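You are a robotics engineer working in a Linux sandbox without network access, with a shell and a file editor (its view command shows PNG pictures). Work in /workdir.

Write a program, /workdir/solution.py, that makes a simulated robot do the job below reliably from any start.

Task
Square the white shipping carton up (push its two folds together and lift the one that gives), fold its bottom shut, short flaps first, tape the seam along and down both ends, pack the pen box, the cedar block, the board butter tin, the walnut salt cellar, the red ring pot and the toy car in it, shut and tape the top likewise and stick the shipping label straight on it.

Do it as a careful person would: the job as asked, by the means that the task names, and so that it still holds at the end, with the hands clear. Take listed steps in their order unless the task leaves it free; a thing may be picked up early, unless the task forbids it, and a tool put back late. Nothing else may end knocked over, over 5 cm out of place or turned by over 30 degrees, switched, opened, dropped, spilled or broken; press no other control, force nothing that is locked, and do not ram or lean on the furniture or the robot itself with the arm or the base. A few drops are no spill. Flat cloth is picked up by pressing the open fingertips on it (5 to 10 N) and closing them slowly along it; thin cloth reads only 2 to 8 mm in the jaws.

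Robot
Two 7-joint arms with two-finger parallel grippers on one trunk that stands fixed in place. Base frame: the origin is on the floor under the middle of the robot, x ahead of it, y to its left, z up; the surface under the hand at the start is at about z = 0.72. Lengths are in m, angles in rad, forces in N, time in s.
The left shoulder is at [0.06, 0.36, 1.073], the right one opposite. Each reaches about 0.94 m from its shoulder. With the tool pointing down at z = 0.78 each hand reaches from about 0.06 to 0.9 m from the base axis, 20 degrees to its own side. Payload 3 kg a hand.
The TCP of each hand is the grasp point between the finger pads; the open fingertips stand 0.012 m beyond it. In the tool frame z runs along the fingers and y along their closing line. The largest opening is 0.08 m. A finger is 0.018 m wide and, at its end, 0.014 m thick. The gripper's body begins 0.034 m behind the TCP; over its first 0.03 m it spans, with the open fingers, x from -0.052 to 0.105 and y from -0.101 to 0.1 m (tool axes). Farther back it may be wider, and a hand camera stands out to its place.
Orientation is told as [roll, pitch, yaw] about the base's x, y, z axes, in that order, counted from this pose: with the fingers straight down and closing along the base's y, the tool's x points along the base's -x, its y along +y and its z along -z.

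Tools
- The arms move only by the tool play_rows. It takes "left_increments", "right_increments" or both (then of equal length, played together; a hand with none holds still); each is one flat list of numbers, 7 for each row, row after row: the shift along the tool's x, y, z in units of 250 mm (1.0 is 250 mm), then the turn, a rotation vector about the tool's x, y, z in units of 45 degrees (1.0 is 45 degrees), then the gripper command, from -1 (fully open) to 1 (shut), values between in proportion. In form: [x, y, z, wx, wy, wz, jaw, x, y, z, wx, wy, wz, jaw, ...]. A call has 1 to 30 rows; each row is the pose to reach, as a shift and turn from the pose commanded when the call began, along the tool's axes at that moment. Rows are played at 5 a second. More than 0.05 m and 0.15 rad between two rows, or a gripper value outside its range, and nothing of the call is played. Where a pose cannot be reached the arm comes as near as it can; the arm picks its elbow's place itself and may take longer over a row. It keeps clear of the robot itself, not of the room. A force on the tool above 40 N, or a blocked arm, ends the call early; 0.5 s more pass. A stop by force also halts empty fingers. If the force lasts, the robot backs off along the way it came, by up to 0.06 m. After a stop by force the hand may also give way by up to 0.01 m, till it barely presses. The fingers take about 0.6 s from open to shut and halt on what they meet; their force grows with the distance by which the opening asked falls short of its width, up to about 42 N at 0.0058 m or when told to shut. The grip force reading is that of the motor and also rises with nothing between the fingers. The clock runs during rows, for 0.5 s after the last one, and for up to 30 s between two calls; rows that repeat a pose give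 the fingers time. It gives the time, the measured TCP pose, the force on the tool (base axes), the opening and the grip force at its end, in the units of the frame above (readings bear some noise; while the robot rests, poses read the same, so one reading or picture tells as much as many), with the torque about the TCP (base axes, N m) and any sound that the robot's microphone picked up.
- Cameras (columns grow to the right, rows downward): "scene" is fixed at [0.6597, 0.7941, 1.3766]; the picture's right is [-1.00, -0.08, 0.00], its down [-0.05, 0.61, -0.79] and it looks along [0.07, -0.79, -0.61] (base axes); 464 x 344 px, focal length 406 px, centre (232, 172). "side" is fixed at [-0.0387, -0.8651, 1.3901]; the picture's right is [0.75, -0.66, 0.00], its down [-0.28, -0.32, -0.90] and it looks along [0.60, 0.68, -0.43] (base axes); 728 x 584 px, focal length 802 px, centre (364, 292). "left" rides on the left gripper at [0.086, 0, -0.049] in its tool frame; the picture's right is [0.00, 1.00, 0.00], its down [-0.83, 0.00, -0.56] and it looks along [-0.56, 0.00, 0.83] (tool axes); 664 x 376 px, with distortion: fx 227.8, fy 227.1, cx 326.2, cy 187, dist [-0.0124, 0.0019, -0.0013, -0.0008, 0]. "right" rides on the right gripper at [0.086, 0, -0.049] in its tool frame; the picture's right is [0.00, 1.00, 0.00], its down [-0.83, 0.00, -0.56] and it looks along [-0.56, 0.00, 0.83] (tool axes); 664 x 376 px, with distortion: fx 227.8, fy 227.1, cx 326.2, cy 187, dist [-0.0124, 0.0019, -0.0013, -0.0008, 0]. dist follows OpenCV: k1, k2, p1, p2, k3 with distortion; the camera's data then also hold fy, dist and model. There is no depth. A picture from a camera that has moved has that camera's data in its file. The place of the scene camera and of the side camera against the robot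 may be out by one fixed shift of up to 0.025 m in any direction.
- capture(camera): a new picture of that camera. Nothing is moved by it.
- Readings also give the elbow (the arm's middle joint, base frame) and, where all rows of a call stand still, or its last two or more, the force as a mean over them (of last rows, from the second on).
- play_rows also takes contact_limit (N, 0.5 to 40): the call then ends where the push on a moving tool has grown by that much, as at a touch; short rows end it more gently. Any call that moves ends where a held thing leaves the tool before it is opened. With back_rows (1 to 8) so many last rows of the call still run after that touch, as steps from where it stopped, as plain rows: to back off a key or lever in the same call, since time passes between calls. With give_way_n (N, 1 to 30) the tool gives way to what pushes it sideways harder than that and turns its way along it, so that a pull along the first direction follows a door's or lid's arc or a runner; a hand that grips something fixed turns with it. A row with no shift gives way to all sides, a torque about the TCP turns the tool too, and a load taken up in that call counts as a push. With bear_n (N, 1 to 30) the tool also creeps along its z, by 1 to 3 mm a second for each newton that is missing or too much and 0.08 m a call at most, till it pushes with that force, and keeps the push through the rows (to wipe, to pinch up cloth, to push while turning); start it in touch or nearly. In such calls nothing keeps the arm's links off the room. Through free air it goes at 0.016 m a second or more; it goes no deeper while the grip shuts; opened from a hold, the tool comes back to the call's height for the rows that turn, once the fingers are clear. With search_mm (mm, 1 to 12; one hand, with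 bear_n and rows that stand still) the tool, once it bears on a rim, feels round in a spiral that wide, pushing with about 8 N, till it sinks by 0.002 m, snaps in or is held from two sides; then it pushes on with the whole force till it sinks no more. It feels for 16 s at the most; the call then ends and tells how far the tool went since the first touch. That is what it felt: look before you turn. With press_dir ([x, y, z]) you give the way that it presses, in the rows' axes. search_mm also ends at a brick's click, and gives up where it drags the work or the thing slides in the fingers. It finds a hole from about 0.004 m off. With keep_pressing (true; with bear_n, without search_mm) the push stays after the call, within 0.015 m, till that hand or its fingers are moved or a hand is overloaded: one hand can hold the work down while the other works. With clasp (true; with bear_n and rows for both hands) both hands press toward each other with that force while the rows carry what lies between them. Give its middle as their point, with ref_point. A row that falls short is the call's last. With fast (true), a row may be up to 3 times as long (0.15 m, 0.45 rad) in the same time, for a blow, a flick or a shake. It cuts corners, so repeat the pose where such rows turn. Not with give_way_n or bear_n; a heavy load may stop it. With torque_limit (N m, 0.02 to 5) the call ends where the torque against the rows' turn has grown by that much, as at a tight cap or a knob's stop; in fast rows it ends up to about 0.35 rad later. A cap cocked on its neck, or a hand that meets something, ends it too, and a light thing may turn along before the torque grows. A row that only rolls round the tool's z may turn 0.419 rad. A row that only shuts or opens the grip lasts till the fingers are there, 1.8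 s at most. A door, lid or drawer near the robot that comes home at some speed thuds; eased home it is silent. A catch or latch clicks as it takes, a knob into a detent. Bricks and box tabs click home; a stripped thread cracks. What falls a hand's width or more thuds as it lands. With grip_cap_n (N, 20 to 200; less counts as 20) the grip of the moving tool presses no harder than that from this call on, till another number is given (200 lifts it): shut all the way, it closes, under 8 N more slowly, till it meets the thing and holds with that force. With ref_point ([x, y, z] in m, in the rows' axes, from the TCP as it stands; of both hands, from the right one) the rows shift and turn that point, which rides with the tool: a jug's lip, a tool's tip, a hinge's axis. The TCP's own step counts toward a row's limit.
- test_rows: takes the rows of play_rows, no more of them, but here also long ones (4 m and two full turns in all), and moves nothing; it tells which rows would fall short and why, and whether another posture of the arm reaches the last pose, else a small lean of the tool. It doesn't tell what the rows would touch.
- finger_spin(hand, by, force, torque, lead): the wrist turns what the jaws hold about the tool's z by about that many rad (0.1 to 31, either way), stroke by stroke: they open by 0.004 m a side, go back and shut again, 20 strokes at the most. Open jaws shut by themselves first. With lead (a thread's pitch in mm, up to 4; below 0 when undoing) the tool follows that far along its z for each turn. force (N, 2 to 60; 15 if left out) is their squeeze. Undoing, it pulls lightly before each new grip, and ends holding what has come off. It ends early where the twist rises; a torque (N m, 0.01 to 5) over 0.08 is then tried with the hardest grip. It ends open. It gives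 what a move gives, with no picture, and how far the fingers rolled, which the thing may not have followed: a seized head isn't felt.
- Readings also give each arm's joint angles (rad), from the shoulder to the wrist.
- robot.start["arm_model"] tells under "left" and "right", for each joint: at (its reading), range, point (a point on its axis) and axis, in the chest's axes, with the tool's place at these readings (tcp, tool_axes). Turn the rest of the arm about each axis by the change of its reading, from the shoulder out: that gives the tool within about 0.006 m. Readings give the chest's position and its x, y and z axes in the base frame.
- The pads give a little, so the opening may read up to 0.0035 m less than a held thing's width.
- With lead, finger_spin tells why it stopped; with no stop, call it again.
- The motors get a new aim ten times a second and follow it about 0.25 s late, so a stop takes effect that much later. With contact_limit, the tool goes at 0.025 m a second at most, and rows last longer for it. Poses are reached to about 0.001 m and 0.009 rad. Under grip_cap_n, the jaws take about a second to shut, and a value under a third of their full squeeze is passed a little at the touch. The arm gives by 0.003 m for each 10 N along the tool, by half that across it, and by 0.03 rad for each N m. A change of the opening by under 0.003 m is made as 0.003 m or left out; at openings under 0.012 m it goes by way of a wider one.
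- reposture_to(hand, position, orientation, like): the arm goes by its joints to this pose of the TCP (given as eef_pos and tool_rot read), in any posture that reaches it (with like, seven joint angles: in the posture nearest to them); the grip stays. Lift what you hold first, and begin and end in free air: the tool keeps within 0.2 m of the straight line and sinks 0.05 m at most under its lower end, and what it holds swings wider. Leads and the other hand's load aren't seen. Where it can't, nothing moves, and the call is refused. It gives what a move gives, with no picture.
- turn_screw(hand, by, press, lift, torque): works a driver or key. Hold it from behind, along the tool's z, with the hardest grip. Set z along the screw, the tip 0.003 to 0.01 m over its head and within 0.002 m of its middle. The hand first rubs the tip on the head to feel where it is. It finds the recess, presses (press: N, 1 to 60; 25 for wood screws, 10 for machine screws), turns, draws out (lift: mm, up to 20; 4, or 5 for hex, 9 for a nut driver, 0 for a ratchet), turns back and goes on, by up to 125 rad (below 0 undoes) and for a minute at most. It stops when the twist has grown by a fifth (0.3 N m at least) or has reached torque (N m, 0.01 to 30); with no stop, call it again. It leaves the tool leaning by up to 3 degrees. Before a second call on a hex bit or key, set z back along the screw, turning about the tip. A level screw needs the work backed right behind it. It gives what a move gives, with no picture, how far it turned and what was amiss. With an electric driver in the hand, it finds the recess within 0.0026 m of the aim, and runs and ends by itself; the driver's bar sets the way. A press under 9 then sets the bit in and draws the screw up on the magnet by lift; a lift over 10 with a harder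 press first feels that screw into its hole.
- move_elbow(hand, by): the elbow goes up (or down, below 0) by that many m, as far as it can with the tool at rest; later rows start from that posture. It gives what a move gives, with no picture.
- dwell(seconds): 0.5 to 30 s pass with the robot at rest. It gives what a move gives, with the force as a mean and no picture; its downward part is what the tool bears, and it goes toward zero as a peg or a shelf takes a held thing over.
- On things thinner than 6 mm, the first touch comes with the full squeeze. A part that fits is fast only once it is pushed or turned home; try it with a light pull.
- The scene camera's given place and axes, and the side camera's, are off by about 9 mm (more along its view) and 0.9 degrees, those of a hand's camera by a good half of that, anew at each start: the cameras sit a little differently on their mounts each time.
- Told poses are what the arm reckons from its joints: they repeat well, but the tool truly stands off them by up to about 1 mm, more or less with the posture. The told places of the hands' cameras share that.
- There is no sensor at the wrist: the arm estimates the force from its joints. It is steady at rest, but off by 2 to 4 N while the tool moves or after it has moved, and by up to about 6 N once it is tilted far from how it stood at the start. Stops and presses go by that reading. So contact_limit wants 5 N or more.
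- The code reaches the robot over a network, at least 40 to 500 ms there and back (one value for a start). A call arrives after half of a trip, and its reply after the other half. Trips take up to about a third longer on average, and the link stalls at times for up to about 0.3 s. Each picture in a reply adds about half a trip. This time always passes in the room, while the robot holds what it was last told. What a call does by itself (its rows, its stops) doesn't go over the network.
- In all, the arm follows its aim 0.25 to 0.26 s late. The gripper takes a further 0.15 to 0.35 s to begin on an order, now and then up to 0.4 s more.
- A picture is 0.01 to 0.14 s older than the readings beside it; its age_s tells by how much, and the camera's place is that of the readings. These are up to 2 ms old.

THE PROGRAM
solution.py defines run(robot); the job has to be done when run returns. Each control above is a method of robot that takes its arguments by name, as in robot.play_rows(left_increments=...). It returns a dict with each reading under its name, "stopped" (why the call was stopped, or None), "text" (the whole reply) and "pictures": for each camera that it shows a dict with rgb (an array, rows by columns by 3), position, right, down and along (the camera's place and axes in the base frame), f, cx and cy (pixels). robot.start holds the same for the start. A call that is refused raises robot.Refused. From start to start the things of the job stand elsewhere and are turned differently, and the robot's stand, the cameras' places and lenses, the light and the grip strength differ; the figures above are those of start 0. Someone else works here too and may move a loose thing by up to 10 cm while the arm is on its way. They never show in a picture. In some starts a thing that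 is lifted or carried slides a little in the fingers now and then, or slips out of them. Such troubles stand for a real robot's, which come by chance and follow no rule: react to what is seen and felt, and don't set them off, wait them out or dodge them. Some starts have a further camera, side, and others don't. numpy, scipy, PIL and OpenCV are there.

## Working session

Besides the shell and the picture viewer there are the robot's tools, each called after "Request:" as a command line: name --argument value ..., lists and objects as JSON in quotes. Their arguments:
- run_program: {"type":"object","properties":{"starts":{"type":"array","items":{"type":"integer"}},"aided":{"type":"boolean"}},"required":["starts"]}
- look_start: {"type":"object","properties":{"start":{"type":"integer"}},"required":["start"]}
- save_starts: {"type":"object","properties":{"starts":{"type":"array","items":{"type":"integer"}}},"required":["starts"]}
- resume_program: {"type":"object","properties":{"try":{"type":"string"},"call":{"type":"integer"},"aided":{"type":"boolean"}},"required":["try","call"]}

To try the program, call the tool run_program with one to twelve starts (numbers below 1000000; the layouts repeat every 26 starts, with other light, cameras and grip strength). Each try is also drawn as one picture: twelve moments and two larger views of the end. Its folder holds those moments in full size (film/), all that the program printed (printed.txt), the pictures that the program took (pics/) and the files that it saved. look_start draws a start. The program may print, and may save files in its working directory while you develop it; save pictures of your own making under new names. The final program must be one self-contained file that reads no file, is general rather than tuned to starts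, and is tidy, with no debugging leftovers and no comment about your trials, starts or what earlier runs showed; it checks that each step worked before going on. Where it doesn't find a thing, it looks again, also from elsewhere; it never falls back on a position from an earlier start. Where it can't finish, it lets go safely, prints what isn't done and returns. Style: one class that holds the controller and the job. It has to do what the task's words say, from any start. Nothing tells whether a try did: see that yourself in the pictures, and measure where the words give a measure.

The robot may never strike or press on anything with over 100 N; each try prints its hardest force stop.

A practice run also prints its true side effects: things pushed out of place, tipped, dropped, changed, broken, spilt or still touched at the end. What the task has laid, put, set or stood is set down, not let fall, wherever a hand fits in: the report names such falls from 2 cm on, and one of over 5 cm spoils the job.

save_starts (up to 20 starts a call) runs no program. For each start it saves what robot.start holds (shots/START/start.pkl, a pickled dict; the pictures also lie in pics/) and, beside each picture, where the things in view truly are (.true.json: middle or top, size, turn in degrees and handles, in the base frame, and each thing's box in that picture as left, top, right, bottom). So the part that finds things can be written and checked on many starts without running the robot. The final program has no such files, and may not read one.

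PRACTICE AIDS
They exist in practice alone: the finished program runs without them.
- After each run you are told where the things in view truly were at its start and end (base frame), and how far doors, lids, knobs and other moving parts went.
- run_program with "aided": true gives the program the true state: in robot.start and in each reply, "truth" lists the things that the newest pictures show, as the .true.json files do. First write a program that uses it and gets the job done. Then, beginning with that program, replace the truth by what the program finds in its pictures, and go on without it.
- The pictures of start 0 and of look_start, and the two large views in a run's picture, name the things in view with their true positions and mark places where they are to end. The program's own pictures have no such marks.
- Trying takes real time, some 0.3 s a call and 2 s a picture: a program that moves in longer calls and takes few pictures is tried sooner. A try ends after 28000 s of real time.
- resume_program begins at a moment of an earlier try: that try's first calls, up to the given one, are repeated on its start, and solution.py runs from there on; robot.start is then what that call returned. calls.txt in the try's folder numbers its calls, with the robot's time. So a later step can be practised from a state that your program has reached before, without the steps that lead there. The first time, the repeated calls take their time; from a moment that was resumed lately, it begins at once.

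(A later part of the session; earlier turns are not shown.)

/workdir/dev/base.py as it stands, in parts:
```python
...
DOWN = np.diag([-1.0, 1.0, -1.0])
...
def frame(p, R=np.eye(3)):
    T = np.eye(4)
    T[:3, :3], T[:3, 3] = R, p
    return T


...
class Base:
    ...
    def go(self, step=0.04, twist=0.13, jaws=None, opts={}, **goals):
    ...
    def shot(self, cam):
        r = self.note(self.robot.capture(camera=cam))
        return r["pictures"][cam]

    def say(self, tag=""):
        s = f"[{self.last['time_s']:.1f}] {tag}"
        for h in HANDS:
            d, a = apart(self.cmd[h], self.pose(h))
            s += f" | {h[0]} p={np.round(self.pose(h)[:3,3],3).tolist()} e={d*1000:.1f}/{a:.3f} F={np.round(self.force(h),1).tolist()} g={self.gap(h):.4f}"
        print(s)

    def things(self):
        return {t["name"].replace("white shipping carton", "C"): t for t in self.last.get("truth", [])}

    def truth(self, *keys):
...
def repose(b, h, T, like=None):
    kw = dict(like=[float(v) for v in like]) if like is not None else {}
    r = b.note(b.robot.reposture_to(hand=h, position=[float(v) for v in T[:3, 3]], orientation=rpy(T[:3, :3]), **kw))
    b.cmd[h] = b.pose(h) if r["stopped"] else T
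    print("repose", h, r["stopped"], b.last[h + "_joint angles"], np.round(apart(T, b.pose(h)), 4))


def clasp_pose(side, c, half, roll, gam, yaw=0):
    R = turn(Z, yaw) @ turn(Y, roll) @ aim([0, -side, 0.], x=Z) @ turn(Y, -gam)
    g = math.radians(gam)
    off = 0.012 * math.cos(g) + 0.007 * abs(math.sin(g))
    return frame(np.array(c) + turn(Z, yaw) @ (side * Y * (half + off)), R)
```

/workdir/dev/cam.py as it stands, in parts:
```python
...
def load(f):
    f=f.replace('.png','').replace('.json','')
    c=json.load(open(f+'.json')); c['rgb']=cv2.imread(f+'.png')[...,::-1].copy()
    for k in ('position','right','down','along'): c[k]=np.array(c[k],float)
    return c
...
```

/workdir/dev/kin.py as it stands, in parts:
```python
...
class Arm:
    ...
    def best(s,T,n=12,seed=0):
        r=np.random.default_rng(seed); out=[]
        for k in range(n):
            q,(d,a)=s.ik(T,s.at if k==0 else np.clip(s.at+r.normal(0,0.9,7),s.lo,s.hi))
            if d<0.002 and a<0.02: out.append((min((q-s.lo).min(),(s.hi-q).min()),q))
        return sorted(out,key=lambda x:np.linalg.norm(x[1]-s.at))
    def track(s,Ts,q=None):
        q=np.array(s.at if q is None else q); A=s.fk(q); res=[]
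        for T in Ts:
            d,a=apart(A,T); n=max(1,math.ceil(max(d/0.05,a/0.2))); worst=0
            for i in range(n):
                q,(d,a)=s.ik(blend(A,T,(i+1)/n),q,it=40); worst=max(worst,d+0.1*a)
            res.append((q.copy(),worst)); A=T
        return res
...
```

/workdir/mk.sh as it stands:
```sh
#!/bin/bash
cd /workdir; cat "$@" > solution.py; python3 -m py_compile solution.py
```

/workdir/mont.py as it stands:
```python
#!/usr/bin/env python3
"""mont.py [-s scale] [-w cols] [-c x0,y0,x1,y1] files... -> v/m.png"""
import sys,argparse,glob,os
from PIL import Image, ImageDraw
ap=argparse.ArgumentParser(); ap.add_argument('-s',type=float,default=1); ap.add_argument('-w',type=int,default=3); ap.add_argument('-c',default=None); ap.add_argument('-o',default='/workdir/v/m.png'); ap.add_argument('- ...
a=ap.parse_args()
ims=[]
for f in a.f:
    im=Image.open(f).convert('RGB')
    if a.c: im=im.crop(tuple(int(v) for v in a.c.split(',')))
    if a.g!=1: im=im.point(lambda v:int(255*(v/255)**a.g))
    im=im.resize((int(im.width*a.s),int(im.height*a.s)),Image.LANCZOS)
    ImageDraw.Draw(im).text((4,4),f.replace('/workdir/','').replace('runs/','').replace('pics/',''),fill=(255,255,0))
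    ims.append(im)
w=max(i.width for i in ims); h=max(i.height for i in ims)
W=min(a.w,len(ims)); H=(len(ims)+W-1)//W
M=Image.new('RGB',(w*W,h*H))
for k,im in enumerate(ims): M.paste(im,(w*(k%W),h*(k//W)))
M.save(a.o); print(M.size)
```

View /workdir/v/m.png

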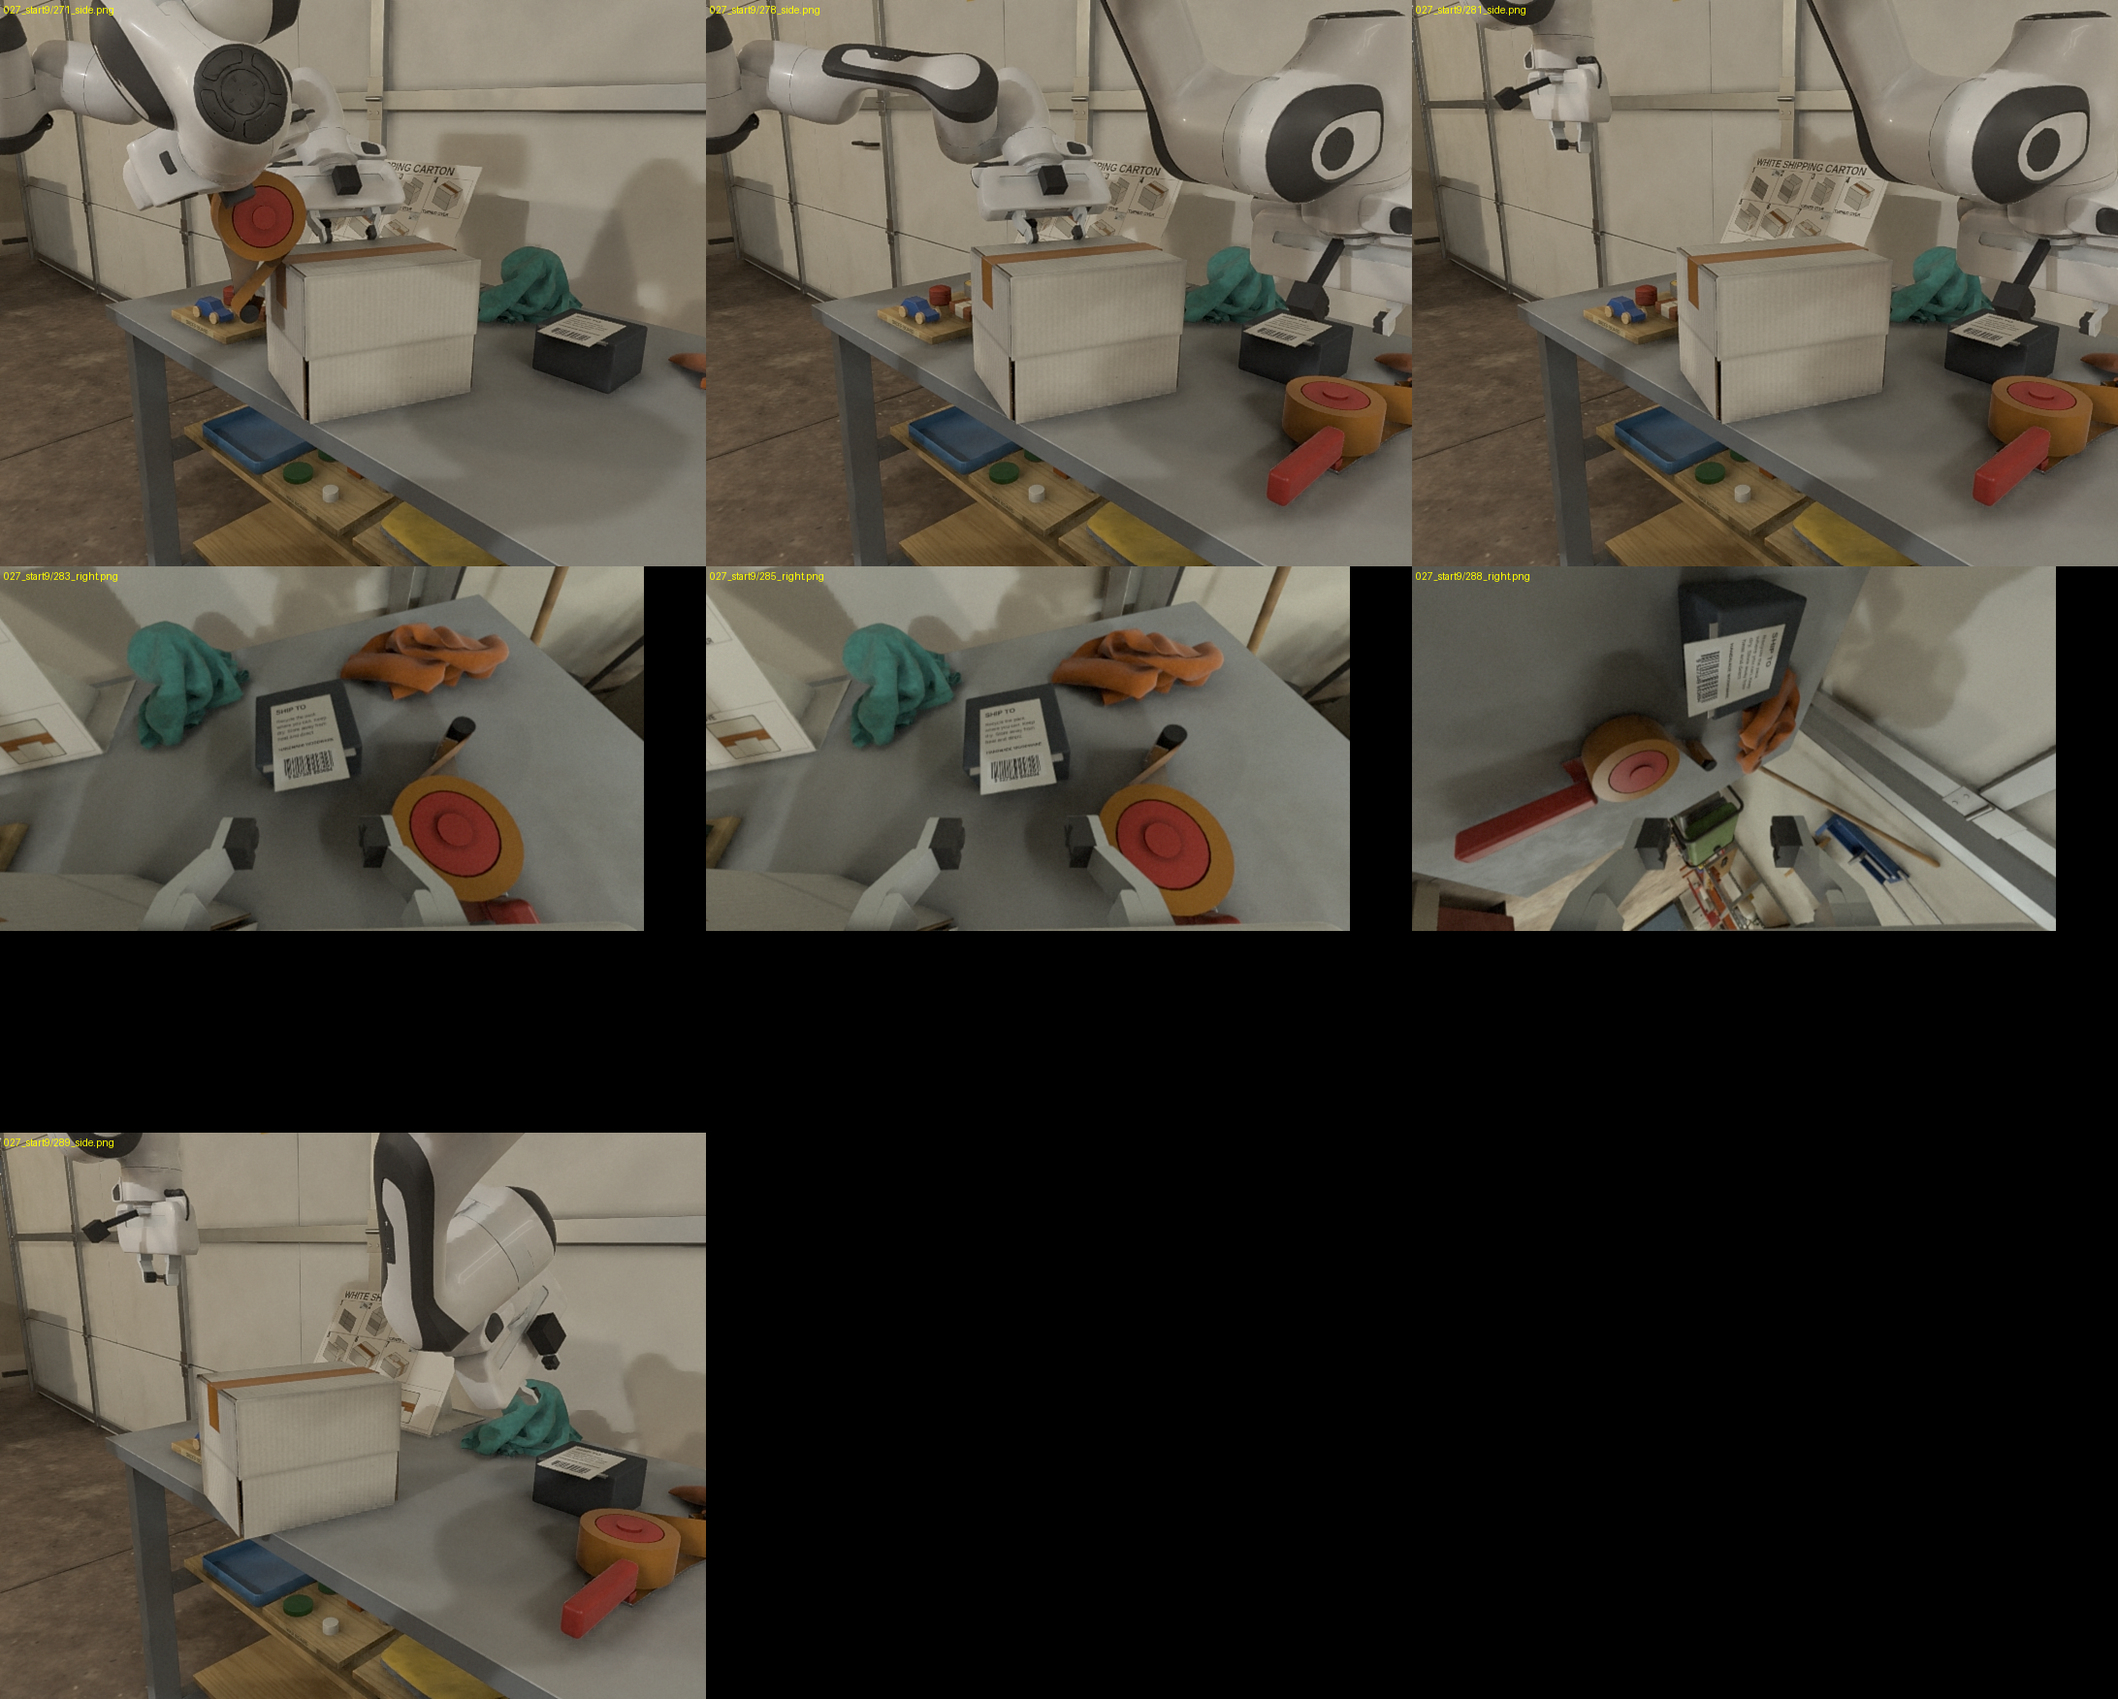

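```bash
cd /workdir; cat > dev/lay.py <<'E'
import json,glob,pickle,numpy as np
for s in range(0,11):
    T={}
    for f in sorted(glob.glob(f'/workdir/shots/{s}/pics/*.true.json')):
        d=json.load(open(f)); d=d if isinstance(d,list) else d.get('things',d)
        for t in d: T[t['name']]=t
    S=pickle.load(open(f'/workdir/shots/{s}/start.pkl','rb'))
    def g(n):
        t=T.get(n)
        return '-' if not t else f"{t['centre'][0]:.3f},{t['centre'][1]:.3f},{t['centre'][2]:.3f}/{t.get('yaw'):.0f}"
    print(s,'C',g('white shipping carton'),'gun',g('red tape gun'),'lab',g('shipping label'),'brd',g('order board'),'L',np.round(S['left_eef_pos'],2),'R',np.round(S['right_eef_pos'],2))
    print('    ',' '.join(n.split()[-1]+' '+g(n) for n in ('pen box','cedar block','board butter tin','walnut salt cellar','red ring pot','toy car')))
print(sorted(T))
print(T['label feeder'] if 'label feeder' in T else None)
E
python3 dev/lay.py; python3 mont.py -w 5 -s 0.8 shots/{0,1,2,3,4,5,6,7,8,9}/pics/000_scene.png
```

```text
0 C 0.688,-0.039,0.722/-82 gun - lab 0.928,-0.304,0.795/-91 brd 0.765,0.225,0.727/-90 L [0.57 0.23 1.  ] R [ 0.6  -0.2   1.06]
     box 0.887,0.225,0.747/-89 block 0.720,0.181,0.746/-93 tin 0.805,0.273,0.748/-90 cellar 0.805,0.179,0.753/-90 pot 0.720,0.275,0.752/-90 car 0.645,0.225,0.752/-86
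1 C 0.728,-0.021,0.722/-104 gun - lab 0.926,-0.286,0.795/-102 brd 0.803,0.226,0.727/-90 L [0.51 0.31 0.96] R [ 0.53 -0.12  1.06]
     box 0.925,0.225,0.747/-89 block 0.758,0.182,0.746/-93 tin 0.843,0.273,0.748/-90 cellar 0.843,0.179,0.753/-90 pot 0.758,0.276,0.752/-90 car 0.683,0.227,0.752/-86
2 C 0.719,-0.033,0.722/-90 gun - lab 0.941,-0.307,0.795/-88 brd - L [0.45 0.28 1.04] R [ 0.6  -0.14  0.99]
     box 0.887,0.225,0.747/-89 block 0.720,0.181,0.746/-93 tin 0.805,0.273,0.748/-90 cellar 0.805,0.179,0.753/-90 pot 0.720,0.275,0.752/-90 car 0.645,0.225,0.752/-86
3 C 0.686,-0.066,0.722/-79 gun - lab 0.952,-0.303,0.795/-85 brd - L [0.49 0.24 0.98] R [ 0.57 -0.2   1.04]
     box 0.908,0.206,0.747/-97 block 0.736,0.185,0.746/-101 tin 0.833,0.265,0.748/-98 cellar 0.820,0.172,0.753/-98 pot 0.749,0.278,0.752/-98 car 0.668,0.239,0.752/-94
4 C 0.721,-0.053,0.722/-92 gun - lab 0.951,-0.301,0.795/-86 brd - L [0.54 0.27 1.04] R [ 0.56 -0.15  1.04]
     box 0.887,0.225,0.747/-89 block 0.720,0.181,0.746/-93 tin 0.805,0.273,0.748/-90 cellar 0.805,0.179,0.753/-90 pot 0.720,0.275,0.752/-90 car 0.645,0.225,0.752/-86
5 C 0.683,-0.055,0.722/-77 gun - lab 0.933,-0.254,0.795/-111 brd 0.807,0.225,0.727/-94 L [0.63 0.28 1.02] R [ 0.57 -0.21  1.01]
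     box 0.929,0.218,0.747/-93 block 0.759,0.184,0.746/-97 tin 0.850,0.271,0.748/-94 cellar 0.844,0.177,0.753/-94 pot 0.765,0.278,0.752/-94 car 0.687,0.233,0.752/-90
6 C 0.724,-0.068,0.722/-90 gun - lab 0.927,-0.315,0.795/-89 brd 0.739,0.222,0.727/-95 L [0.47 0.26 0.97] R [ 0.57 -0.22  1.05]
     box 0.860,0.211,0.747/-94 block 0.690,0.183,0.746/-98 tin 0.783,0.266,0.748/-95 cellar 0.774,0.173,0.753/-95 pot 0.699,0.276,0.752/-95 car 0.619,0.234,0.752/-91
7 C 0.690,-0.063,0.722/-90 gun - lab 0.949,-0.260,0.795/-87 brd - L [0.61 0.28 1.04] R [ 0.51 -0.16  0.99]
     box 0.887,0.225,0.747/-89 block 0.720,0.181,0.746/-93 tin 0.805,0.273,0.748/-90 cellar 0.805,0.179,0.753/-90 pot 0.720,0.275,0.752/-90 car 0.645,0.225,0.752/-86
8 C 0.733,-0.043,0.722/-88 gun - lab 0.940,-0.288,0.795/-87 brd - L [0.59 0.24 1.07] R [ 0.56 -0.13  0.96]
     box 0.924,0.210,0.747/-97 block 0.752,0.191,0.746/-101 tin 0.849,0.270,0.748/-98 cellar 0.836,0.177,0.753/-98 pot 0.766,0.284,0.752/-98 car 0.684,0.246,0.752/-94
9 C 0.740,-0.035,0.722/-90 gun - lab 0.924,-0.320,0.795/-90 brd 0.765,0.225,0.727/-90 L [0.5  0.26 1.  ] R [ 0.51 -0.22  1.03]
     box 0.887,0.225,0.747/-89 block 0.720,0.181,0.746/-93 tin 0.805,0.273,0.748/-90 cellar 0.805,0.179,0.753/-90 pot 0.720,0.275,0.752/-90 car 0.645,0.225,0.752/-86
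10 C 0.740,-0.035,0.722/-90 gun - lab 0.924,-0.320,0.795/-90 brd - L [0.48 0.25 0.97] R [ 0.63 -0.15  1.05]
     box 0.887,0.225,0.747/-89 block 0.720,0.181,0.746/-93 tin 0.805,0.273,0.748/-90 cellar 0.805,0.179,0.753/-90 pot 0.720,0.275,0.752/-90 car 0.645,0.225,0.752/-86
['board butter tin', 'cedar block', 'pen box', 'red ring pot', 'shipping label', 'toy car', 'walnut salt cellar', 'white shipping carton', 'white shipping carton back bottom flap', 'white shipping carton back wall', 'white shipping carton front bottom flap', 'white shipping carton inside', 'white shipping carton left bottom flap', 'white shipping carton left wall', 'white shipping carton right bottom flap', 'white shipping carton right wall']
None
(1855, 550)
```

View /workdir/v/m.png

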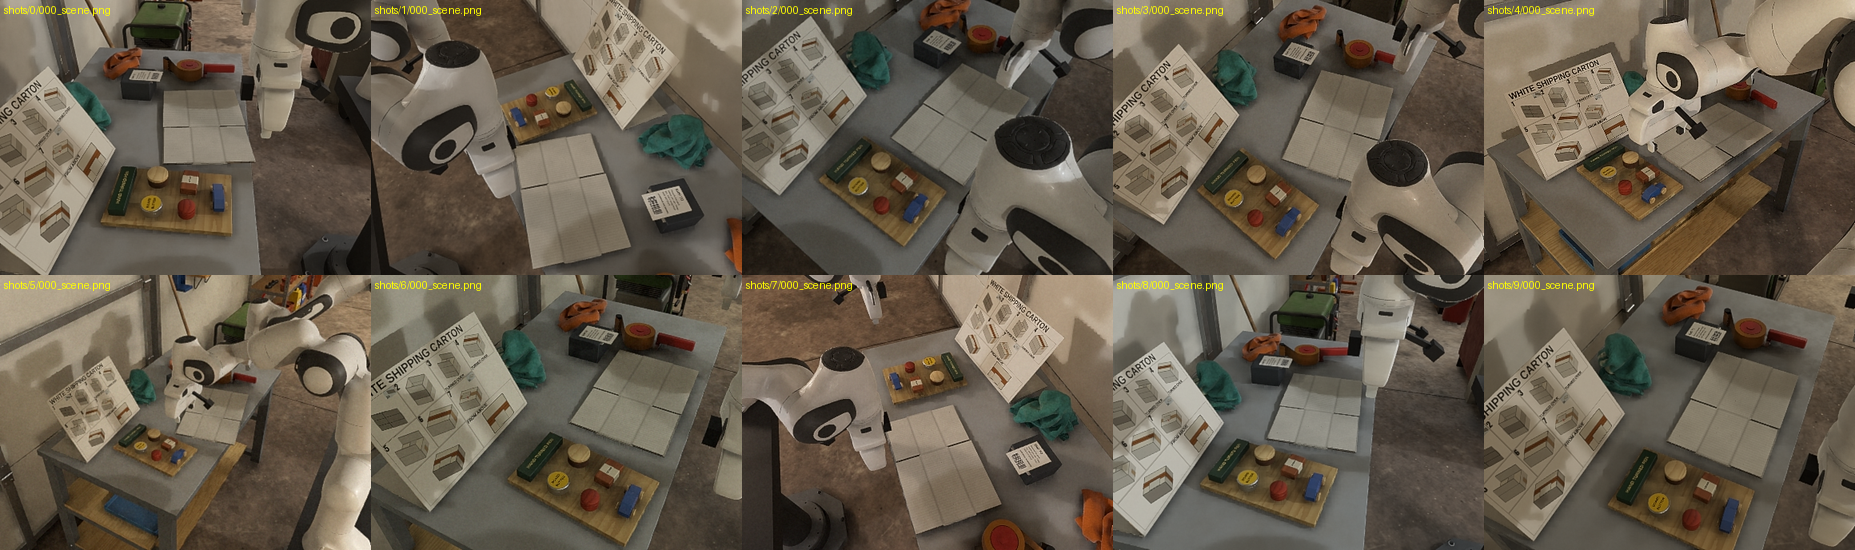

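```bash
cd /workdir; cat > dev/k22.py <<'E'
from kin import *
c=np.array([.687,-.121,0])
def P(side,z,roll,half=.0885,yaw=-20): return clasp_pose(side,c+Z*z,half,roll,22*math.cos(math.radians(roll)),yaw)
for yaw in (-20,-10,0):
  for h,side in (('left',1),('right',-1)):
    path=[P(side,.93,-180,.13,yaw),P(side,.83,-180,.11,yaw),P(side,.83,-180,yaw=yaw)]+[P(side,.91,r,yaw=yaw) for r in range(-180,1,30)]+[P(side,.80,0,yaw=yaw),P(side,.80,0,.12,yaw)]
    A=ARM[h]; out=[]
    for m,q in A.best(path[6],16):
        res=A.track(path[6::-1],q)[::-1]+A.track(path[6:],q)[1:]
        w=max(r[1] for r in res); mg=min(min((r[0]-A.lo).min(),(A.hi-r[0]).min()) for r in res)
        out.append((round(w,3),-round(mg,2),res))
    out.sort(key=lambda o:o[:2])
    for o in out[:2]: print(yaw,h,o[:2],o[2][0][0].round(1),o[2][6][0].round(1),o[2][-2][0].round(1))
E
cd dev; python3 k22.py; tail -17 ../runs/027_start9/calls.txt; cat e2.py
```

```text
-20 left (np.float64(0.0), np.float64(-0.25)) [ 0.1  1.   0.2  1.1  1.   1.4 -2.1] [ 0.1  1.2  0.2  1.   1.3  1.6 -0.6] [0.3 1.3 0.1 0.9 1.2 1.4 1. ]
-20 left (np.float64(0.0), np.float64(-0.24)) [ 0.1  1.   0.3  1.1  0.9  1.4 -2.1] [ 0.   1.2  0.5  1.   1.1  1.5 -0.6] [0.2 1.3 0.2 1.  1.1 1.3 1. ]
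-20 right (np.float64(0.0), np.float64(-0.85)) [-0.6  0.4  0.5  2.2  1.5  0.9 -2.5] [-0.5  0.6  0.4  2.1  1.7  1.2 -1.1] [-0.5  0.8  0.6  2.   1.5  0.8  0.5]
-20 right (np.float64(0.0), np.float64(-0.84)) [-0.3  0.4  0.3  2.2  1.5  1.  -2.5] [-0.3  0.6  0.2  2.1  1.7  1.4 -1.1] [-0.4  0.7  0.4  2.   1.6  0.9  0.4]
-10 left (np.float64(0.0), np.float64(-0.66)) [ 0.3  0.8 -0.   1.5  1.3  1.3 -2.2] [ 0.4  1.  -0.1  1.4  1.7  1.6 -0.8] [0.3 1.1 0.  1.3 1.4 1.2 0.8]
-10 left (np.float64(0.0), np.float64(-0.65)) [ 0.1  0.8  0.3  1.5  1.2  1.2 -2.2] [ 0.1  1.   0.3  1.4  1.4  1.4 -0.8] [0.2 1.1 0.2 1.3 1.2 1.1 0.8]
-10 right (np.float64(0.0), np.float64(-0.96)) [-0.2  0.5  0.1  2.   1.3  1.2 -2.4] [-0.1  0.7  0.   1.9  1.6  1.5 -1. ] [-0.1  0.8  0.1  1.9  1.4  1.1  0.6]
-10 right (np.float64(0.0), np.float64(-0.96)) [-0.1  0.5  0.   2.   1.4  1.2 -2.4] [-0.1  0.7 -0.   1.9  1.6  1.6 -1. ] [-0.1  0.8  0.1  1.9  1.5  1.1  0.5]
0 left (np.float64(0.0), np.float64(-0.78)) [ 0.3  0.6 -0.1  1.7  1.5  1.1 -2.3] [ 0.5  0.9 -0.2  1.6  1.9  1.5 -0.9] [0.3 1.  0.1 1.5 1.5 1.  0.7]
0 left (np.float64(0.0), np.float64(-0.75)) [ 0.   0.7  0.3  1.7  1.3  1.  -2.3] [ 0.1  0.9  0.2  1.6  1.7  1.3 -0.9] [0.1 1.  0.3 1.5 1.4 0.9 0.7]
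0 right (np.float64(0.0), np.float64(-0.86)) [-0.3  0.6  0.2  1.8  1.1  1.3 -2.3] [-0.2  0.8  0.1  1.7  1.4  1.6 -0.9] [-0.1  0.9  0.1  1.7  1.3  1.2  0.6]
0 right (np.float64(0.0), np.float64(-0.86)) [-0.2  0.6  0.1  1.8  1.2  1.3 -2.4] [-0.1  0.8  0.   1.7  1.5  1.6 -0.9] [-0.1  0.9  0.   1.7  1.3  1.3  0.6]
215 320.3 s capture
216 327.1 s play_rows
217 329.0 s play_rows
218 330.8 s play_rows
219 332.0 s play_rows
220 334.1 s play_rows
221 334.1 s capture
222 335.5 s play_rows
223 339.5 s play_rows
224 339.5 s capture
225 346.1 s play_rows
226 346.1 s capture
227 347.0 s play_rows
228 347.1 s capture
229 352.7 s play_rows
230 352.7 s capture
231 352.8 s capture
def run(robot):
    b = Base(robot)
    def st(t='',cam='side'):
        b.say(t); b.shot(cam); b.truth()
    b.jaw['left']=0
    R=b.cmd['left'][:3,:3]
    b.go(left=[frame([0.552,-0.07,0.745],R),frame([0.49,-0.07,0.76],R),frame([0.46,0.1,0.95],R)], right=[frame([0.68,-0.30,0.88],b.cmd['right'][:3,:3]),frame([0.66,-0.30,0.98],b.cmd['right'][:3,:3])])
    c=np.array([0.687,-0.043,0.85])
    repose(b,'left',clasp_pose(1,c+[-0.05,0,0.12],0.19,-35,15),like=[-0.1,0.9,0.5,1.67,1.2,0.8,0.2])
    repose(b,'right',clasp_pose(-1,c+[-0.02,0,0.1],0.19,-35,15),like=[-0.1,0.8,0.1,1.7,1.3,1.2,0.1])
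    def both(c,half,roll,gam,yaw=2): return dict(left=clasp_pose(1,c,half,roll,gam,yaw),right=clasp_pose(-1,c,half,roll,gam,yaw))
    b.go(**both(c,0.15,-35,15),jaws=dict(left=0.05,right=0.05)); st('pre')
    for half in (0.128,0.124,0.122,0.120):
        b.go(**both(c,half,-35,15),step=0.005); b.say(half)
    st('clasped')
    b.go(**both(c+[0,-0.03,0.07],0.120,-35,15),step=0.02); st('lifted')
    m=np.array([0.68,-0.12,0.90])
    seq=[both(m+turn(Y,a)@[0,0,0.043],0.120,-35+a,15,0) for a in range(0,91,10)]
    b.go(left=[s['left'] for s in seq],right=[s['right'] for s in seq],step=0.02,twist=0.1); st('turned')
    e=m+[0.043,0,0]; e[2]=0.857
    b.go(**both(e,0.120,55,15,0),step=0.01); st('down')
    b.go(**both(e,0.15,55,15,0),step=0.01); st('free')
    b.go(**both(e+[0,0,0.15],0.19,0,30,0)); st('up'); b.shot('scene')
```

```bash
cd /workdir; cat > dev/e15.py <<'E'
def run(robot):
    b = Base(robot)
    def st(t='',cam='side'):
        b.say(t); b.shot(cam); b.truth()
    c=np.array([.687,-.121,0])
    def P(side,z,roll,half=.085): return clasp_pose(side,c+Z*z,half,roll,22*math.cos(math.radians(roll)),-20)
    def both(*a): return dict(left=P(1,*a),right=P(-1,*a))
    b.go(right=frame([0.62,-0.36,1.05],DOWN))
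    repose(b,'left',P(1,1.0,-180,.15),like=[0.1,1.,0.2,1.1,1.,1.4,-2.1])
    repose(b,'right',P(-1,1.0,-180,.15),like=[-0.4,0.4,0.4,2.2,1.5,0.9,-2.5])
    b.go(**both(.835,-180,.11),jaws=dict(left=0.07,right=0.07)); st('pre')
    for half in (0.092,0.088,0.085):
        b.go(**both(.835,-180,half),step=0.005); b.say(half)
    seq=[both(.91,r) for r in range(-180,1,10)]
    b.go(left=[s['left'] for s in seq[:10]],right=[s['right'] for s in seq[:10]],step=0.02,twist=0.1); st('half')
    b.go(left=[s['left'] for s in seq[10:]],right=[s['right'] for s in seq[10:]],step=0.02,twist=0.1); st('turned')
    b.go(**both(.805,0),step=0.015); b.say('low')
    b.go(**both(.795,0),step=0.003); st('down')
    b.go(**both(.795,0,.12),step=0.01); b.go(**both(1.0,0,.16)); st('up')
    b.go(left=frame([0.57,0.23,1.05],DOWN),right=frame([0.6,-0.3,1.05],DOWN)); st('home','scene')
E
./mk.sh dev/base.py dev/e15.py
```

```text
(no output)
```

Request:
resume_program --try "027_start9" --call 224 --aided true

```text
start 9: the program ran to its end; ended at 375 s after 20 calls; force stops 0; side effects: none; picture: runs/028_start9/film.png
truly, at the start (base frame, m): white shipping carton middle [0.74, -0.035, 0.722], turned -90.0 degrees; pen box middle [0.887, 0.225, 0.747], turned -89.0 degrees; white shipping carton inside top [0.695, -0.035, 0.808], turned -90.0 degrees; cedar block middle [0.72, 0.181, 0.746], turned -93.0 degrees; board butter tin middle [0.805, 0.273, 0.748], turned -90.0 degrees; walnut salt cellar middle [0.805, 0.179, 0.753], turned -90.0 degrees; red ring pot middle [0.72, 0.275, 0.752], turned -90.0 degrees; toy car middle [0.645, 0.225, 0.752], turned -86.0 degrees; shipping label middle [0.924, -0.32, 0.795], turned -90.0 degrees; white shipping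 carton back bottom flap middle [0.646, -0.205, 0.732], turned to 0.0 degrees (shut 90.0, open 0.0); white shipping carton right bottom flap middle [0.65, -0.24, 0.725], turned to -0.0 degrees (shut 90.0, open 0.0); white shipping carton back wall middle [0.74, -0.205, 0.732], turned to 178.0 degrees (shut 90.0, open 0.0); white shipping carton right wall middle [0.74, -0.24, 0.725], turned to 2.0 degrees (shut 90.0, open 0.0); white shipping carton front bottom flap middle [0.646, -0.035, 0.722], turned to 0.0 degrees (shut 90.0, open 0.0); order board middle [0.765, 0.225, 0.727], turned -90.0 degrees; white shipping carton left bottom flap middle [0.65, 0.0, 0.729], turned to 0.0 degrees (shut 90.0, open 0.0)
truly, at the end (base frame, m): white shipping carton middle [0.589, -0.177, 0.856], turned -20.0 degrees; pen box middle [0.887, 0.225, 0.747], turned -89.0 degrees; white shipping carton inside top [0.619, -0.096, 0.901], turned -20.0 degrees; cedar block middle [0.72, 0.181, 0.746], turned -93.0 degrees; board butter tin middle [0.805, 0.273, 0.748], turned -90.0 degrees; walnut salt cellar middle [0.805, 0.18, 0.753], turned -90.0 degrees; red ring pot middle [0.72, 0.275, 0.752], turned -90.0 degrees; toy car middle [0.645, 0.225, 0.752], turned -86.0 degrees; shipping label middle [0.924, -0.32, 0.795], turned -90.0 degrees; white shipping carton front bottom flap middle [0.604, -0.137, 0.907], turned to 90.2 degrees (shut 90.0, open 0.0); white shipping carton right bottom flap middle [0.693, -0.123, 0.903], turned to 89.9 degrees (shut 90.0, open 0.0); white shipping carton left bottom flap middle [0.545, -0.069, 0.903], turned to 89.9 degrees (shut 90.0, open 0.0); white shipping carton right wall middle [0.733, -0.138, 0.856], turned to 89.8 degrees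 (shut 90.0, open 0.0); white shipping carton back bottom flap middle [0.634, -0.055, 0.907], turned to 90.2 degrees (shut 90.0, open 0.0); white shipping carton front top flap middle [0.589, -0.177, 0.763], turned to 1.1 degrees (shut 90.0, open 0.0); white shipping carton back wall middle [0.649, -0.015, 0.856], turned to 90.2 degrees (shut 90.0, open 0.0)
truly, parts that move: white shipping carton back bottom flap turns from 90 (shut) to 0 (open) degrees: 0 at the start, 0 to 90.2 on the way, 90.2 at the end; white shipping carton right bottom flap turns from 90 (shut) to 0 (open) degrees: -0 at the start, -0 to 89.9 on the way, 89.9 at the end; white shipping carton back wall turns from 90 (shut) to 0 (open) degrees: 178 at the start, 90.2 to 178 on the way, 90.2 at the end; white shipping carton right wall turns from 90 (shut) to 0 (open) degrees: 2 at the start, 2 to 89.8 on the way, 89.8 at the end; white shipping carton front bottom flap turns from 90 (shut) to 0 (open) degrees: 0 at the start, 0 to 90.2 on the way, 90.2 at the end; white shipping carton left bottom flap turns from 90 (shut) to 0 (open) degrees: 0 at the start, 0 to 90 on the way, 89.9 at the end; white shipping carton left wall turns from 90 (shut) to 0 (open) degrees: 89.8 at the start, 89.8 to 89.8 on the way, 89.8 at the end; white shipping carton back top flap turns from 90 (shut) to 0 (open) degrees: 1.6 at the start, 0.3 to 1.6 on the way, 0.7 at the end
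repose left None [0.093, 0.916, 0.183, 1.107, 1.03, 1.478, -2.004] [0.001  0.0031]
repose right None [-0.422, 0.201, 0.323, 2.227, 1.431, 1.082, -2.34] [0.0006 0.0052]
[351.2] pre | l p=[0.729, -0.005, 0.836] e=0.5/0.003 F=[3.1, -3.9, 0.0] g=0.0697 | r p=[0.644, -0.238, 0.835] e=0.5/0.001 F=[-1.7, 0.4, 1.5] g=0.0699
   T: C [0.657, -0.203, 0.856] yaw -20.0 tilt 90; baW=90; bbf=90; btf=2; fbf=90; ftf=1; in [0.687, -0.121, 0.901]; lbf=90; leW=90
[352.6] 0.092 | l p=[0.723, -0.022, 0.835] e=0.5/0.004 F=[3.5, -2.3, 0.3] g=0.0697 | r p=[0.65, -0.22, 0.835] e=0.7/0.003 F=[-2.9, 0.3, 1.3] g=0.0699
[353.4] 0.088 | l p=[0.722, -0.024, 0.835] e=1.4/0.004 F=[5.3, 0.1, 0.5] g=0.0697 | r p=[0.651, -0.218, 0.834] e=1.6/0.003 F=[-3.3, -2.6, -0.3] g=0.0699
[354.1] 0.085 | l p=[0.722, -0.024, 0.835] e=4.5/0.004 F=[6.4, 3.5, 0.8] g=0.0697 | r p=[0.653, -0.218, 0.834] e=4.3/0.005 F=[-4.1, -6.5, 1.3] g=0.0699
[359.3] half | l p=[0.723, -0.027, 0.91] e=4.0/0.007 F=[5.8, 0.7, -0.2] g=0.0696 | r p=[0.654, -0.215, 0.91] e=3.2/0.005 F=[-1.5, -5.3, 5.6] g=0.0693
   T: C [0.639, -0.196, 0.856] yaw -20.0 tilt 90; baW=90; bbf=90; btf=0; fbf=90; ftf=1; in [0.668, -0.114, 0.901]; lbf=90; leW=90
[363.5] turned | l p=[0.722, -0.026, 0.911] e=2.2/0.005 F=[4.0, -1.2, 3.0] g=0.0697 | r p=[0.652, -0.215, 0.91] e=1.2/0.003 F=[-2.3, -1.1, 2.4] g=0.0699
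   T: C [0.589, -0.177, 0.856] yaw -20.0 tilt 90; baW=90; bbf=90; btf=1; fbf=90; ftf=1; in [0.619, -0.096, 0.901]; lbf=90; rtf=-0
[365.6] low | l p=[0.723, -0.024, 0.806] e=5.2/0.005 F=[3.7, 4.2, -0.6] g=0.0697 | r p=[0.653, -0.217, 0.804] e=3.7/0.005 F=[-4.6, -8.1, 1.2] g=0.0699
[366.9] down | l p=[0.723, -0.024, 0.796] e=4.8/0.003 F=[5.1, 3.3, 1.3] g=0.0697 | r p=[0.653, -0.218, 0.794] e=4.2/0.005 F=[-5.6, -6.2, 1.5] g=0.0699
   T: C [0.589, -0.177, 0.856] yaw -20.0 tilt 90; baW=90; bbf=90; btf=1; fbf=90; ftf=1; in [0.619, -0.096, 0.901]; lbf=90; ltf=0
[370.9] up | l p=[0.746, 0.042, 1.0] e=0.1/0.004 F=[3.7, -3.0, -1.8] g=0.0697 | r p=[0.628, -0.285, 0.999] e=1.2/0.003 F=[-1.1, 1.2, 1.3] g=0.0699
   T: C [0.589, -0.177, 0.856] yaw -20.0 tilt 90; baW=90; bbf=90; btf=1; fbf=90; ftf=1; in [0.619, -0.096, 0.901]; lbf=90; riW=90
[375.0] home | l p=[0.57, 0.23, 1.05] e=0.5/0.003 F=[0.0, -1.4, 1.1] g=0.0697 | r p=[0.6, -0.3, 1.049] e=1.0/0.002 F=[1.9, -1.3, -0.8] g=0.0699
   T: C [0.589, -0.177, 0.856] yaw -20.0 tilt 90; baW=90; bbf=90; fbf=90; ftf=1; in [0.619, -0.096, 0.901]; lbf=90; rbf=90; riW=90
```

```bash
cd /workdir; ls runs/028_start9/pics runs/028_start9/film; python3 mont.py -w 4 -s 0.9 -c 100,100,620,500 -g 0.8 $(ls runs/028_start9/pics/*side.png | tail -6 | head -5 | tail -4)
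```

```text
runs/028_start9/film:
00_320s.png
01_320s.png
02_339s.png
03_339s.png
04_339s.png
05_359s.png
06_359s.png
07_375s.png
08_375s.png
09_375s.png
10_375s.png
11_375s.png

runs/028_start9/pics:
283_side.json
283_side.png
288_side.json
288_side.png
294_side.json
294_side.png
296_side.json
296_side.png
299_side.json
299_side.png
302_side.json
302_side.png
304_scene.json
304_scene.png
(1872, 360)
```

View /workdir/v/m.png

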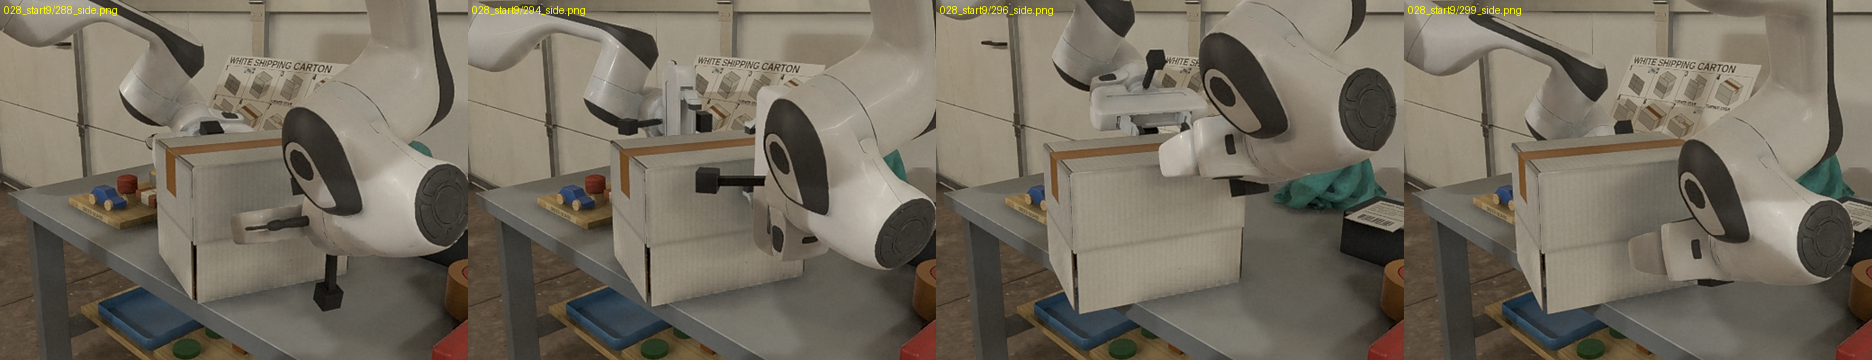

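```bash
cd /workdir; tail -22 runs/028_start9/calls.txt | head -12; cat > dev/e16.py <<'E'
def run(robot):
    b = Base(robot); b.jaw=dict(left=0.07,right=0.07)
    def st(t='',cam='scene'):
        b.say(t); b.shot(cam); b.truth()
    c=np.array([.687,-.121,0])
    def P(side,z,roll,half=.085): return clasp_pose(side,c+Z*z,half,roll,22*math.cos(math.radians(roll)),-20)
    def both(*a): return dict(left=P(1,*a),right=P(-1,*a))
    b.cmd=both(.835,-180)
    for z in (.845,.87,.91):
        b.go(**both(z,-180),step=0.01); st(z)
    for r in (-160,-140,-110,-90):
        b.go(**both(.91,r),twist=0.06); st(r)
E
./mk.sh dev/base.py dev/e16.py
```

```text
223 339.5 s play_rows
224 339.5 s capture
225 342.1 s play_rows
226 345.7 s reposture_to
227 349.6 s reposture_to
228 351.2 s play_rows
229 351.2 s capture
230 352.6 s play_rows
231 353.4 s play_rows
232 354.1 s play_rows
233 359.3 s play_rows
234 359.3 s capture
```

Request:
resume_program --try "028_start9" --call 232 --aided true

```text
start 9: the program ran to its end; ended at 367 s after 14 calls; force stops 0; side effects: wj carton is still touched; wj carton back is still touched; picture: runs/029_start9/film.png
truly, at the start (base frame, m): white shipping carton middle [0.74, -0.035, 0.722], turned -90.0 degrees; pen box middle [0.887, 0.225, 0.747], turned -89.0 degrees; white shipping carton inside top [0.695, -0.035, 0.808], turned -90.0 degrees; cedar block middle [0.72, 0.181, 0.746], turned -93.0 degrees; board butter tin middle [0.805, 0.273, 0.748], turned -90.0 degrees; walnut salt cellar middle [0.805, 0.179, 0.753], turned -90.0 degrees; red ring pot middle [0.72, 0.275, 0.752], turned -90.0 degrees; toy car middle [0.645, 0.225, 0.752], turned -86.0 degrees; shipping label middle [0.924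, -0.32, 0.795], turned -90.0 degrees; white shipping carton back bottom flap middle [0.646, -0.205, 0.732], turned to 0.0 degrees (shut 90.0, open 0.0); white shipping carton right bottom flap middle [0.65, -0.24, 0.725], turned to -0.0 degrees (shut 90.0, open 0.0); white shipping carton back wall middle [0.74, -0.205, 0.732], turned to 178.0 degrees (shut 90.0, open 0.0); white shipping carton right wall middle [0.74, -0.24, 0.725], turned to 2.0 degrees (shut 90.0, open 0.0); white shipping carton front bottom flap middle [0.646, -0.035, 0.722], turned to 0.0 degrees (shut 90.0, open 0.0); order board middle [0.765, 0.225, 0.727], turned -90.0 degrees; white shipping carton left bottom flap middle [0.65, 0.0, 0.729], turned to 0.0 degrees (shut 90.0, open 0.0)
truly, at the end (base frame, m): white shipping carton middle [0.64, -0.196, 0.856], turned -20.0 degrees; pen box middle [0.887, 0.225, 0.747], turned -89.0 degrees; white shipping carton inside top [0.67, -0.114, 0.901], turned -20.0 degrees; cedar block middle [0.72, 0.181, 0.746], turned -93.0 degrees; board butter tin middle [0.805, 0.273, 0.748], turned -90.0 degrees; walnut salt cellar middle [0.805, 0.18, 0.753], turned -90.0 degrees; red ring pot middle [0.72, 0.275, 0.752], turned -90.0 degrees; toy car middle [0.645, 0.225, 0.752], turned -86.0 degrees; shipping label middle [0.924, -0.32, 0.795], turned -90.0 degrees; white shipping carton back wall middle [0.7, -0.033, 0.856], turned to 90.2 degrees (shut 90.0, open 0.0); white shipping carton back bottom flap middle [0.685, -0.073, 0.907], turned to 90.2 degrees (shut 90.0, open 0.0); white shipping carton front bottom flap middle [0.655, -0.155, 0.907], turned to 90.2 degrees (shut 90.0, open 0.0); white shipping carton right bottom flap middle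 [0.744, -0.141, 0.903], turned to 89.9 degrees (shut 90.0, open 0.0); white shipping carton left bottom flap middle [0.596, -0.087, 0.903], turned to 89.9 degrees (shut 90.0, open 0.0); white shipping carton front top flap middle [0.64, -0.196, 0.763], turned to 0.1 degrees (shut 90.0, open 0.0); white shipping carton back top flap middle [0.7, -0.033, 0.763], turned to 0.8 degrees (shut 90.0, open 0.0)
truly, parts that move: white shipping carton back bottom flap turns from 90 (shut) to 0 (open) degrees: 0 at the start, 0 to 90.2 on the way, 90.2 at the end; white shipping carton right bottom flap turns from 90 (shut) to 0 (open) degrees: -0 at the start, -0 to 90 on the way, 89.9 at the end; white shipping carton back wall turns from 90 (shut) to 0 (open) degrees: 178 at the start, 90.2 to 178 on the way, 90.2 at the end; white shipping carton right wall turns from 90 (shut) to 0 (open) degrees: 2 at the start, 2 to 89.8 on the way, 89.8 at the end; white shipping carton front bottom flap turns from 90 (shut) to 0 (open) degrees: 0 at the start, 0 to 90.2 on the way, 90.2 at the end; white shipping carton left bottom flap turns from 90 (shut) to 0 (open) degrees: 0 at the start, 0 to 90 on the way, 89.9 at the end; white shipping carton front top flap turns from 90 (shut) to 0 (open) degrees: 0.6 at the start, 0.1 to 0.8 on the way, 0.1 at the end; white shipping carton right top flap turns from 90 (shut) to 0 (open) degrees: -0.1 at the start, -0.1 to -0.1 on the way, -0.1 at the end
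[355.1] 0.845 | l p=[0.723, -0.024, 0.845] e=4.4/0.003 F=[5.2, 3.3, -0.9] g=0.0697 | r p=[0.653, -0.218, 0.844] e=4.3/0.004 F=[-4.0, -6.5, 1.5] g=0.0699
   T: C [0.657, -0.203, 0.856] yaw -20.0 tilt 90; baW=90; bbf=90; btf=1; fbf=90; ftf=1; in [0.687, -0.121, 0.901]; lbf=90; rbf=90
[356.4] 0.87 | l p=[0.723, -0.024, 0.87] e=4.9/0.005 F=[5.2, 2.5, -1.8] g=0.0697 | r p=[0.653, -0.218, 0.869] e=4.0/0.004 F=[-4.5, -6.5, 0.7] g=0.0699
   T: C [0.657, -0.202, 0.856] yaw -20.0 tilt 90; baW=90; bbf=90; btf=1; fbf=90; ftf=1; in [0.687, -0.121, 0.901]; lbf=90; riW=90
[358.0] 0.91 | l p=[0.722, -0.027, 0.911] e=2.1/0.004 F=[5.5, -0.5, -2.1] g=0.0697 | r p=[0.653, -0.215, 0.91] e=0.9/0.003 F=[-2.9, -1.7, 2.2] g=0.0699
   T: C [0.657, -0.202, 0.856] yaw -20.0 tilt 90; baW=90; bbf=90; btf=1; fbf=90; ftf=1; in [0.687, -0.121, 0.901]; lbf=90; riW=90
[359.8] -160 | l p=[0.723, -0.024, 0.91] e=4.5/0.018 F=[5.4, 0.8, -1.9] g=0.0698 | r p=[0.653, -0.217, 0.91] e=2.9/0.012 F=[-3.6, -6.6, 1.4] g=0.0699
   T: C [0.658, -0.202, 0.856] yaw -20.0 tilt 90; baW=90; bbf=90; btf=1; fbf=90; ftf=0; in [0.688, -0.12, 0.901]; lbf=90; riW=90
[361.7] -140 | l p=[0.724, -0.025, 0.912] e=5.5/0.017 F=[5.8, 0.4, 2.6] g=0.0693 | r p=[0.654, -0.217, 0.911] e=3.4/0.013 F=[-1.5, -5.5, 3.8] g=0.0699
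   T: C [0.657, -0.202, 0.856] yaw -20.0 tilt 90; baW=90; bbf=90; btf=1; fbf=90; ftf=0; in [0.687, -0.12, 0.901]; lbf=90; riW=90
[364.4] -110 | l p=[0.724, -0.026, 0.912] e=5.2/0.010 F=[6.5, -0.9, 3.1] g=0.0690 | r p=[0.654, -0.216, 0.91] e=3.6/0.016 F=[-3.2, -5.0, 5.6] g=0.0693
   T: C [0.649, -0.199, 0.856] yaw -20.0 tilt 90; baW=90; bbf=90; btf=1; fbf=90; ftf=1; in [0.679, -0.118, 0.901]; lbf=90; rbf=90
[366.4] -90 | l p=[0.722, -0.026, 0.911] e=4.4/0.008 F=[6.4, -0.6, 2.5] g=0.0690 | r p=[0.654, -0.215, 0.91] e=3.1/0.005 F=[-3.1, -5.9, 4.5] g=0.0692
   T: C [0.64, -0.196, 0.856] yaw -20.0 tilt 90; baW=90; bbf=90; btf=1; fbf=90; ftf=0; in [0.67, -0.114, 0.901]; lbf=90; rbf=90
```

```bash
cd /workdir; cat > dev/e16.py <<'E'
def run(robot):
    b = Base(robot); b.jaw=dict(left=0.07,right=0.07)
    def st(t='',cam='scene'):
        b.say(t); b.shot(cam); print('    ',[(t['centre'],t.get('tilt')) for n,t in b.things().items() if n=='C'])
    c=np.array([.687,-.121,0])
    def both(z,gam,half): return dict(left=clasp_pose(1,c+Z*z,half,-180,gam,-20),right=clasp_pose(-1,c+Z*z,half,-180,gam,-20))
    b.cmd=both(.835,-22,.085)
    for gam,half,z in ((-22,.085,.835),(-22,.080,.835),(-10,.085,.85),(0,.085,.85),(-22,.085,.835)):
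        b.go(**both(z,gam,.10),step=0.01); b.say('free')
        b.go(**both(z,gam,half),step=0.005); b.say('in')
        b.go(**both(z+.02,gam,half),step=0.005); st((gam,half))
        b.go(**both(z,gam,half),step=0.005)
        b.go(**both(z,gam,.10),step=0.01)
E
./mk.sh dev/base.py dev/e16.py
```

```text
(no output)
```

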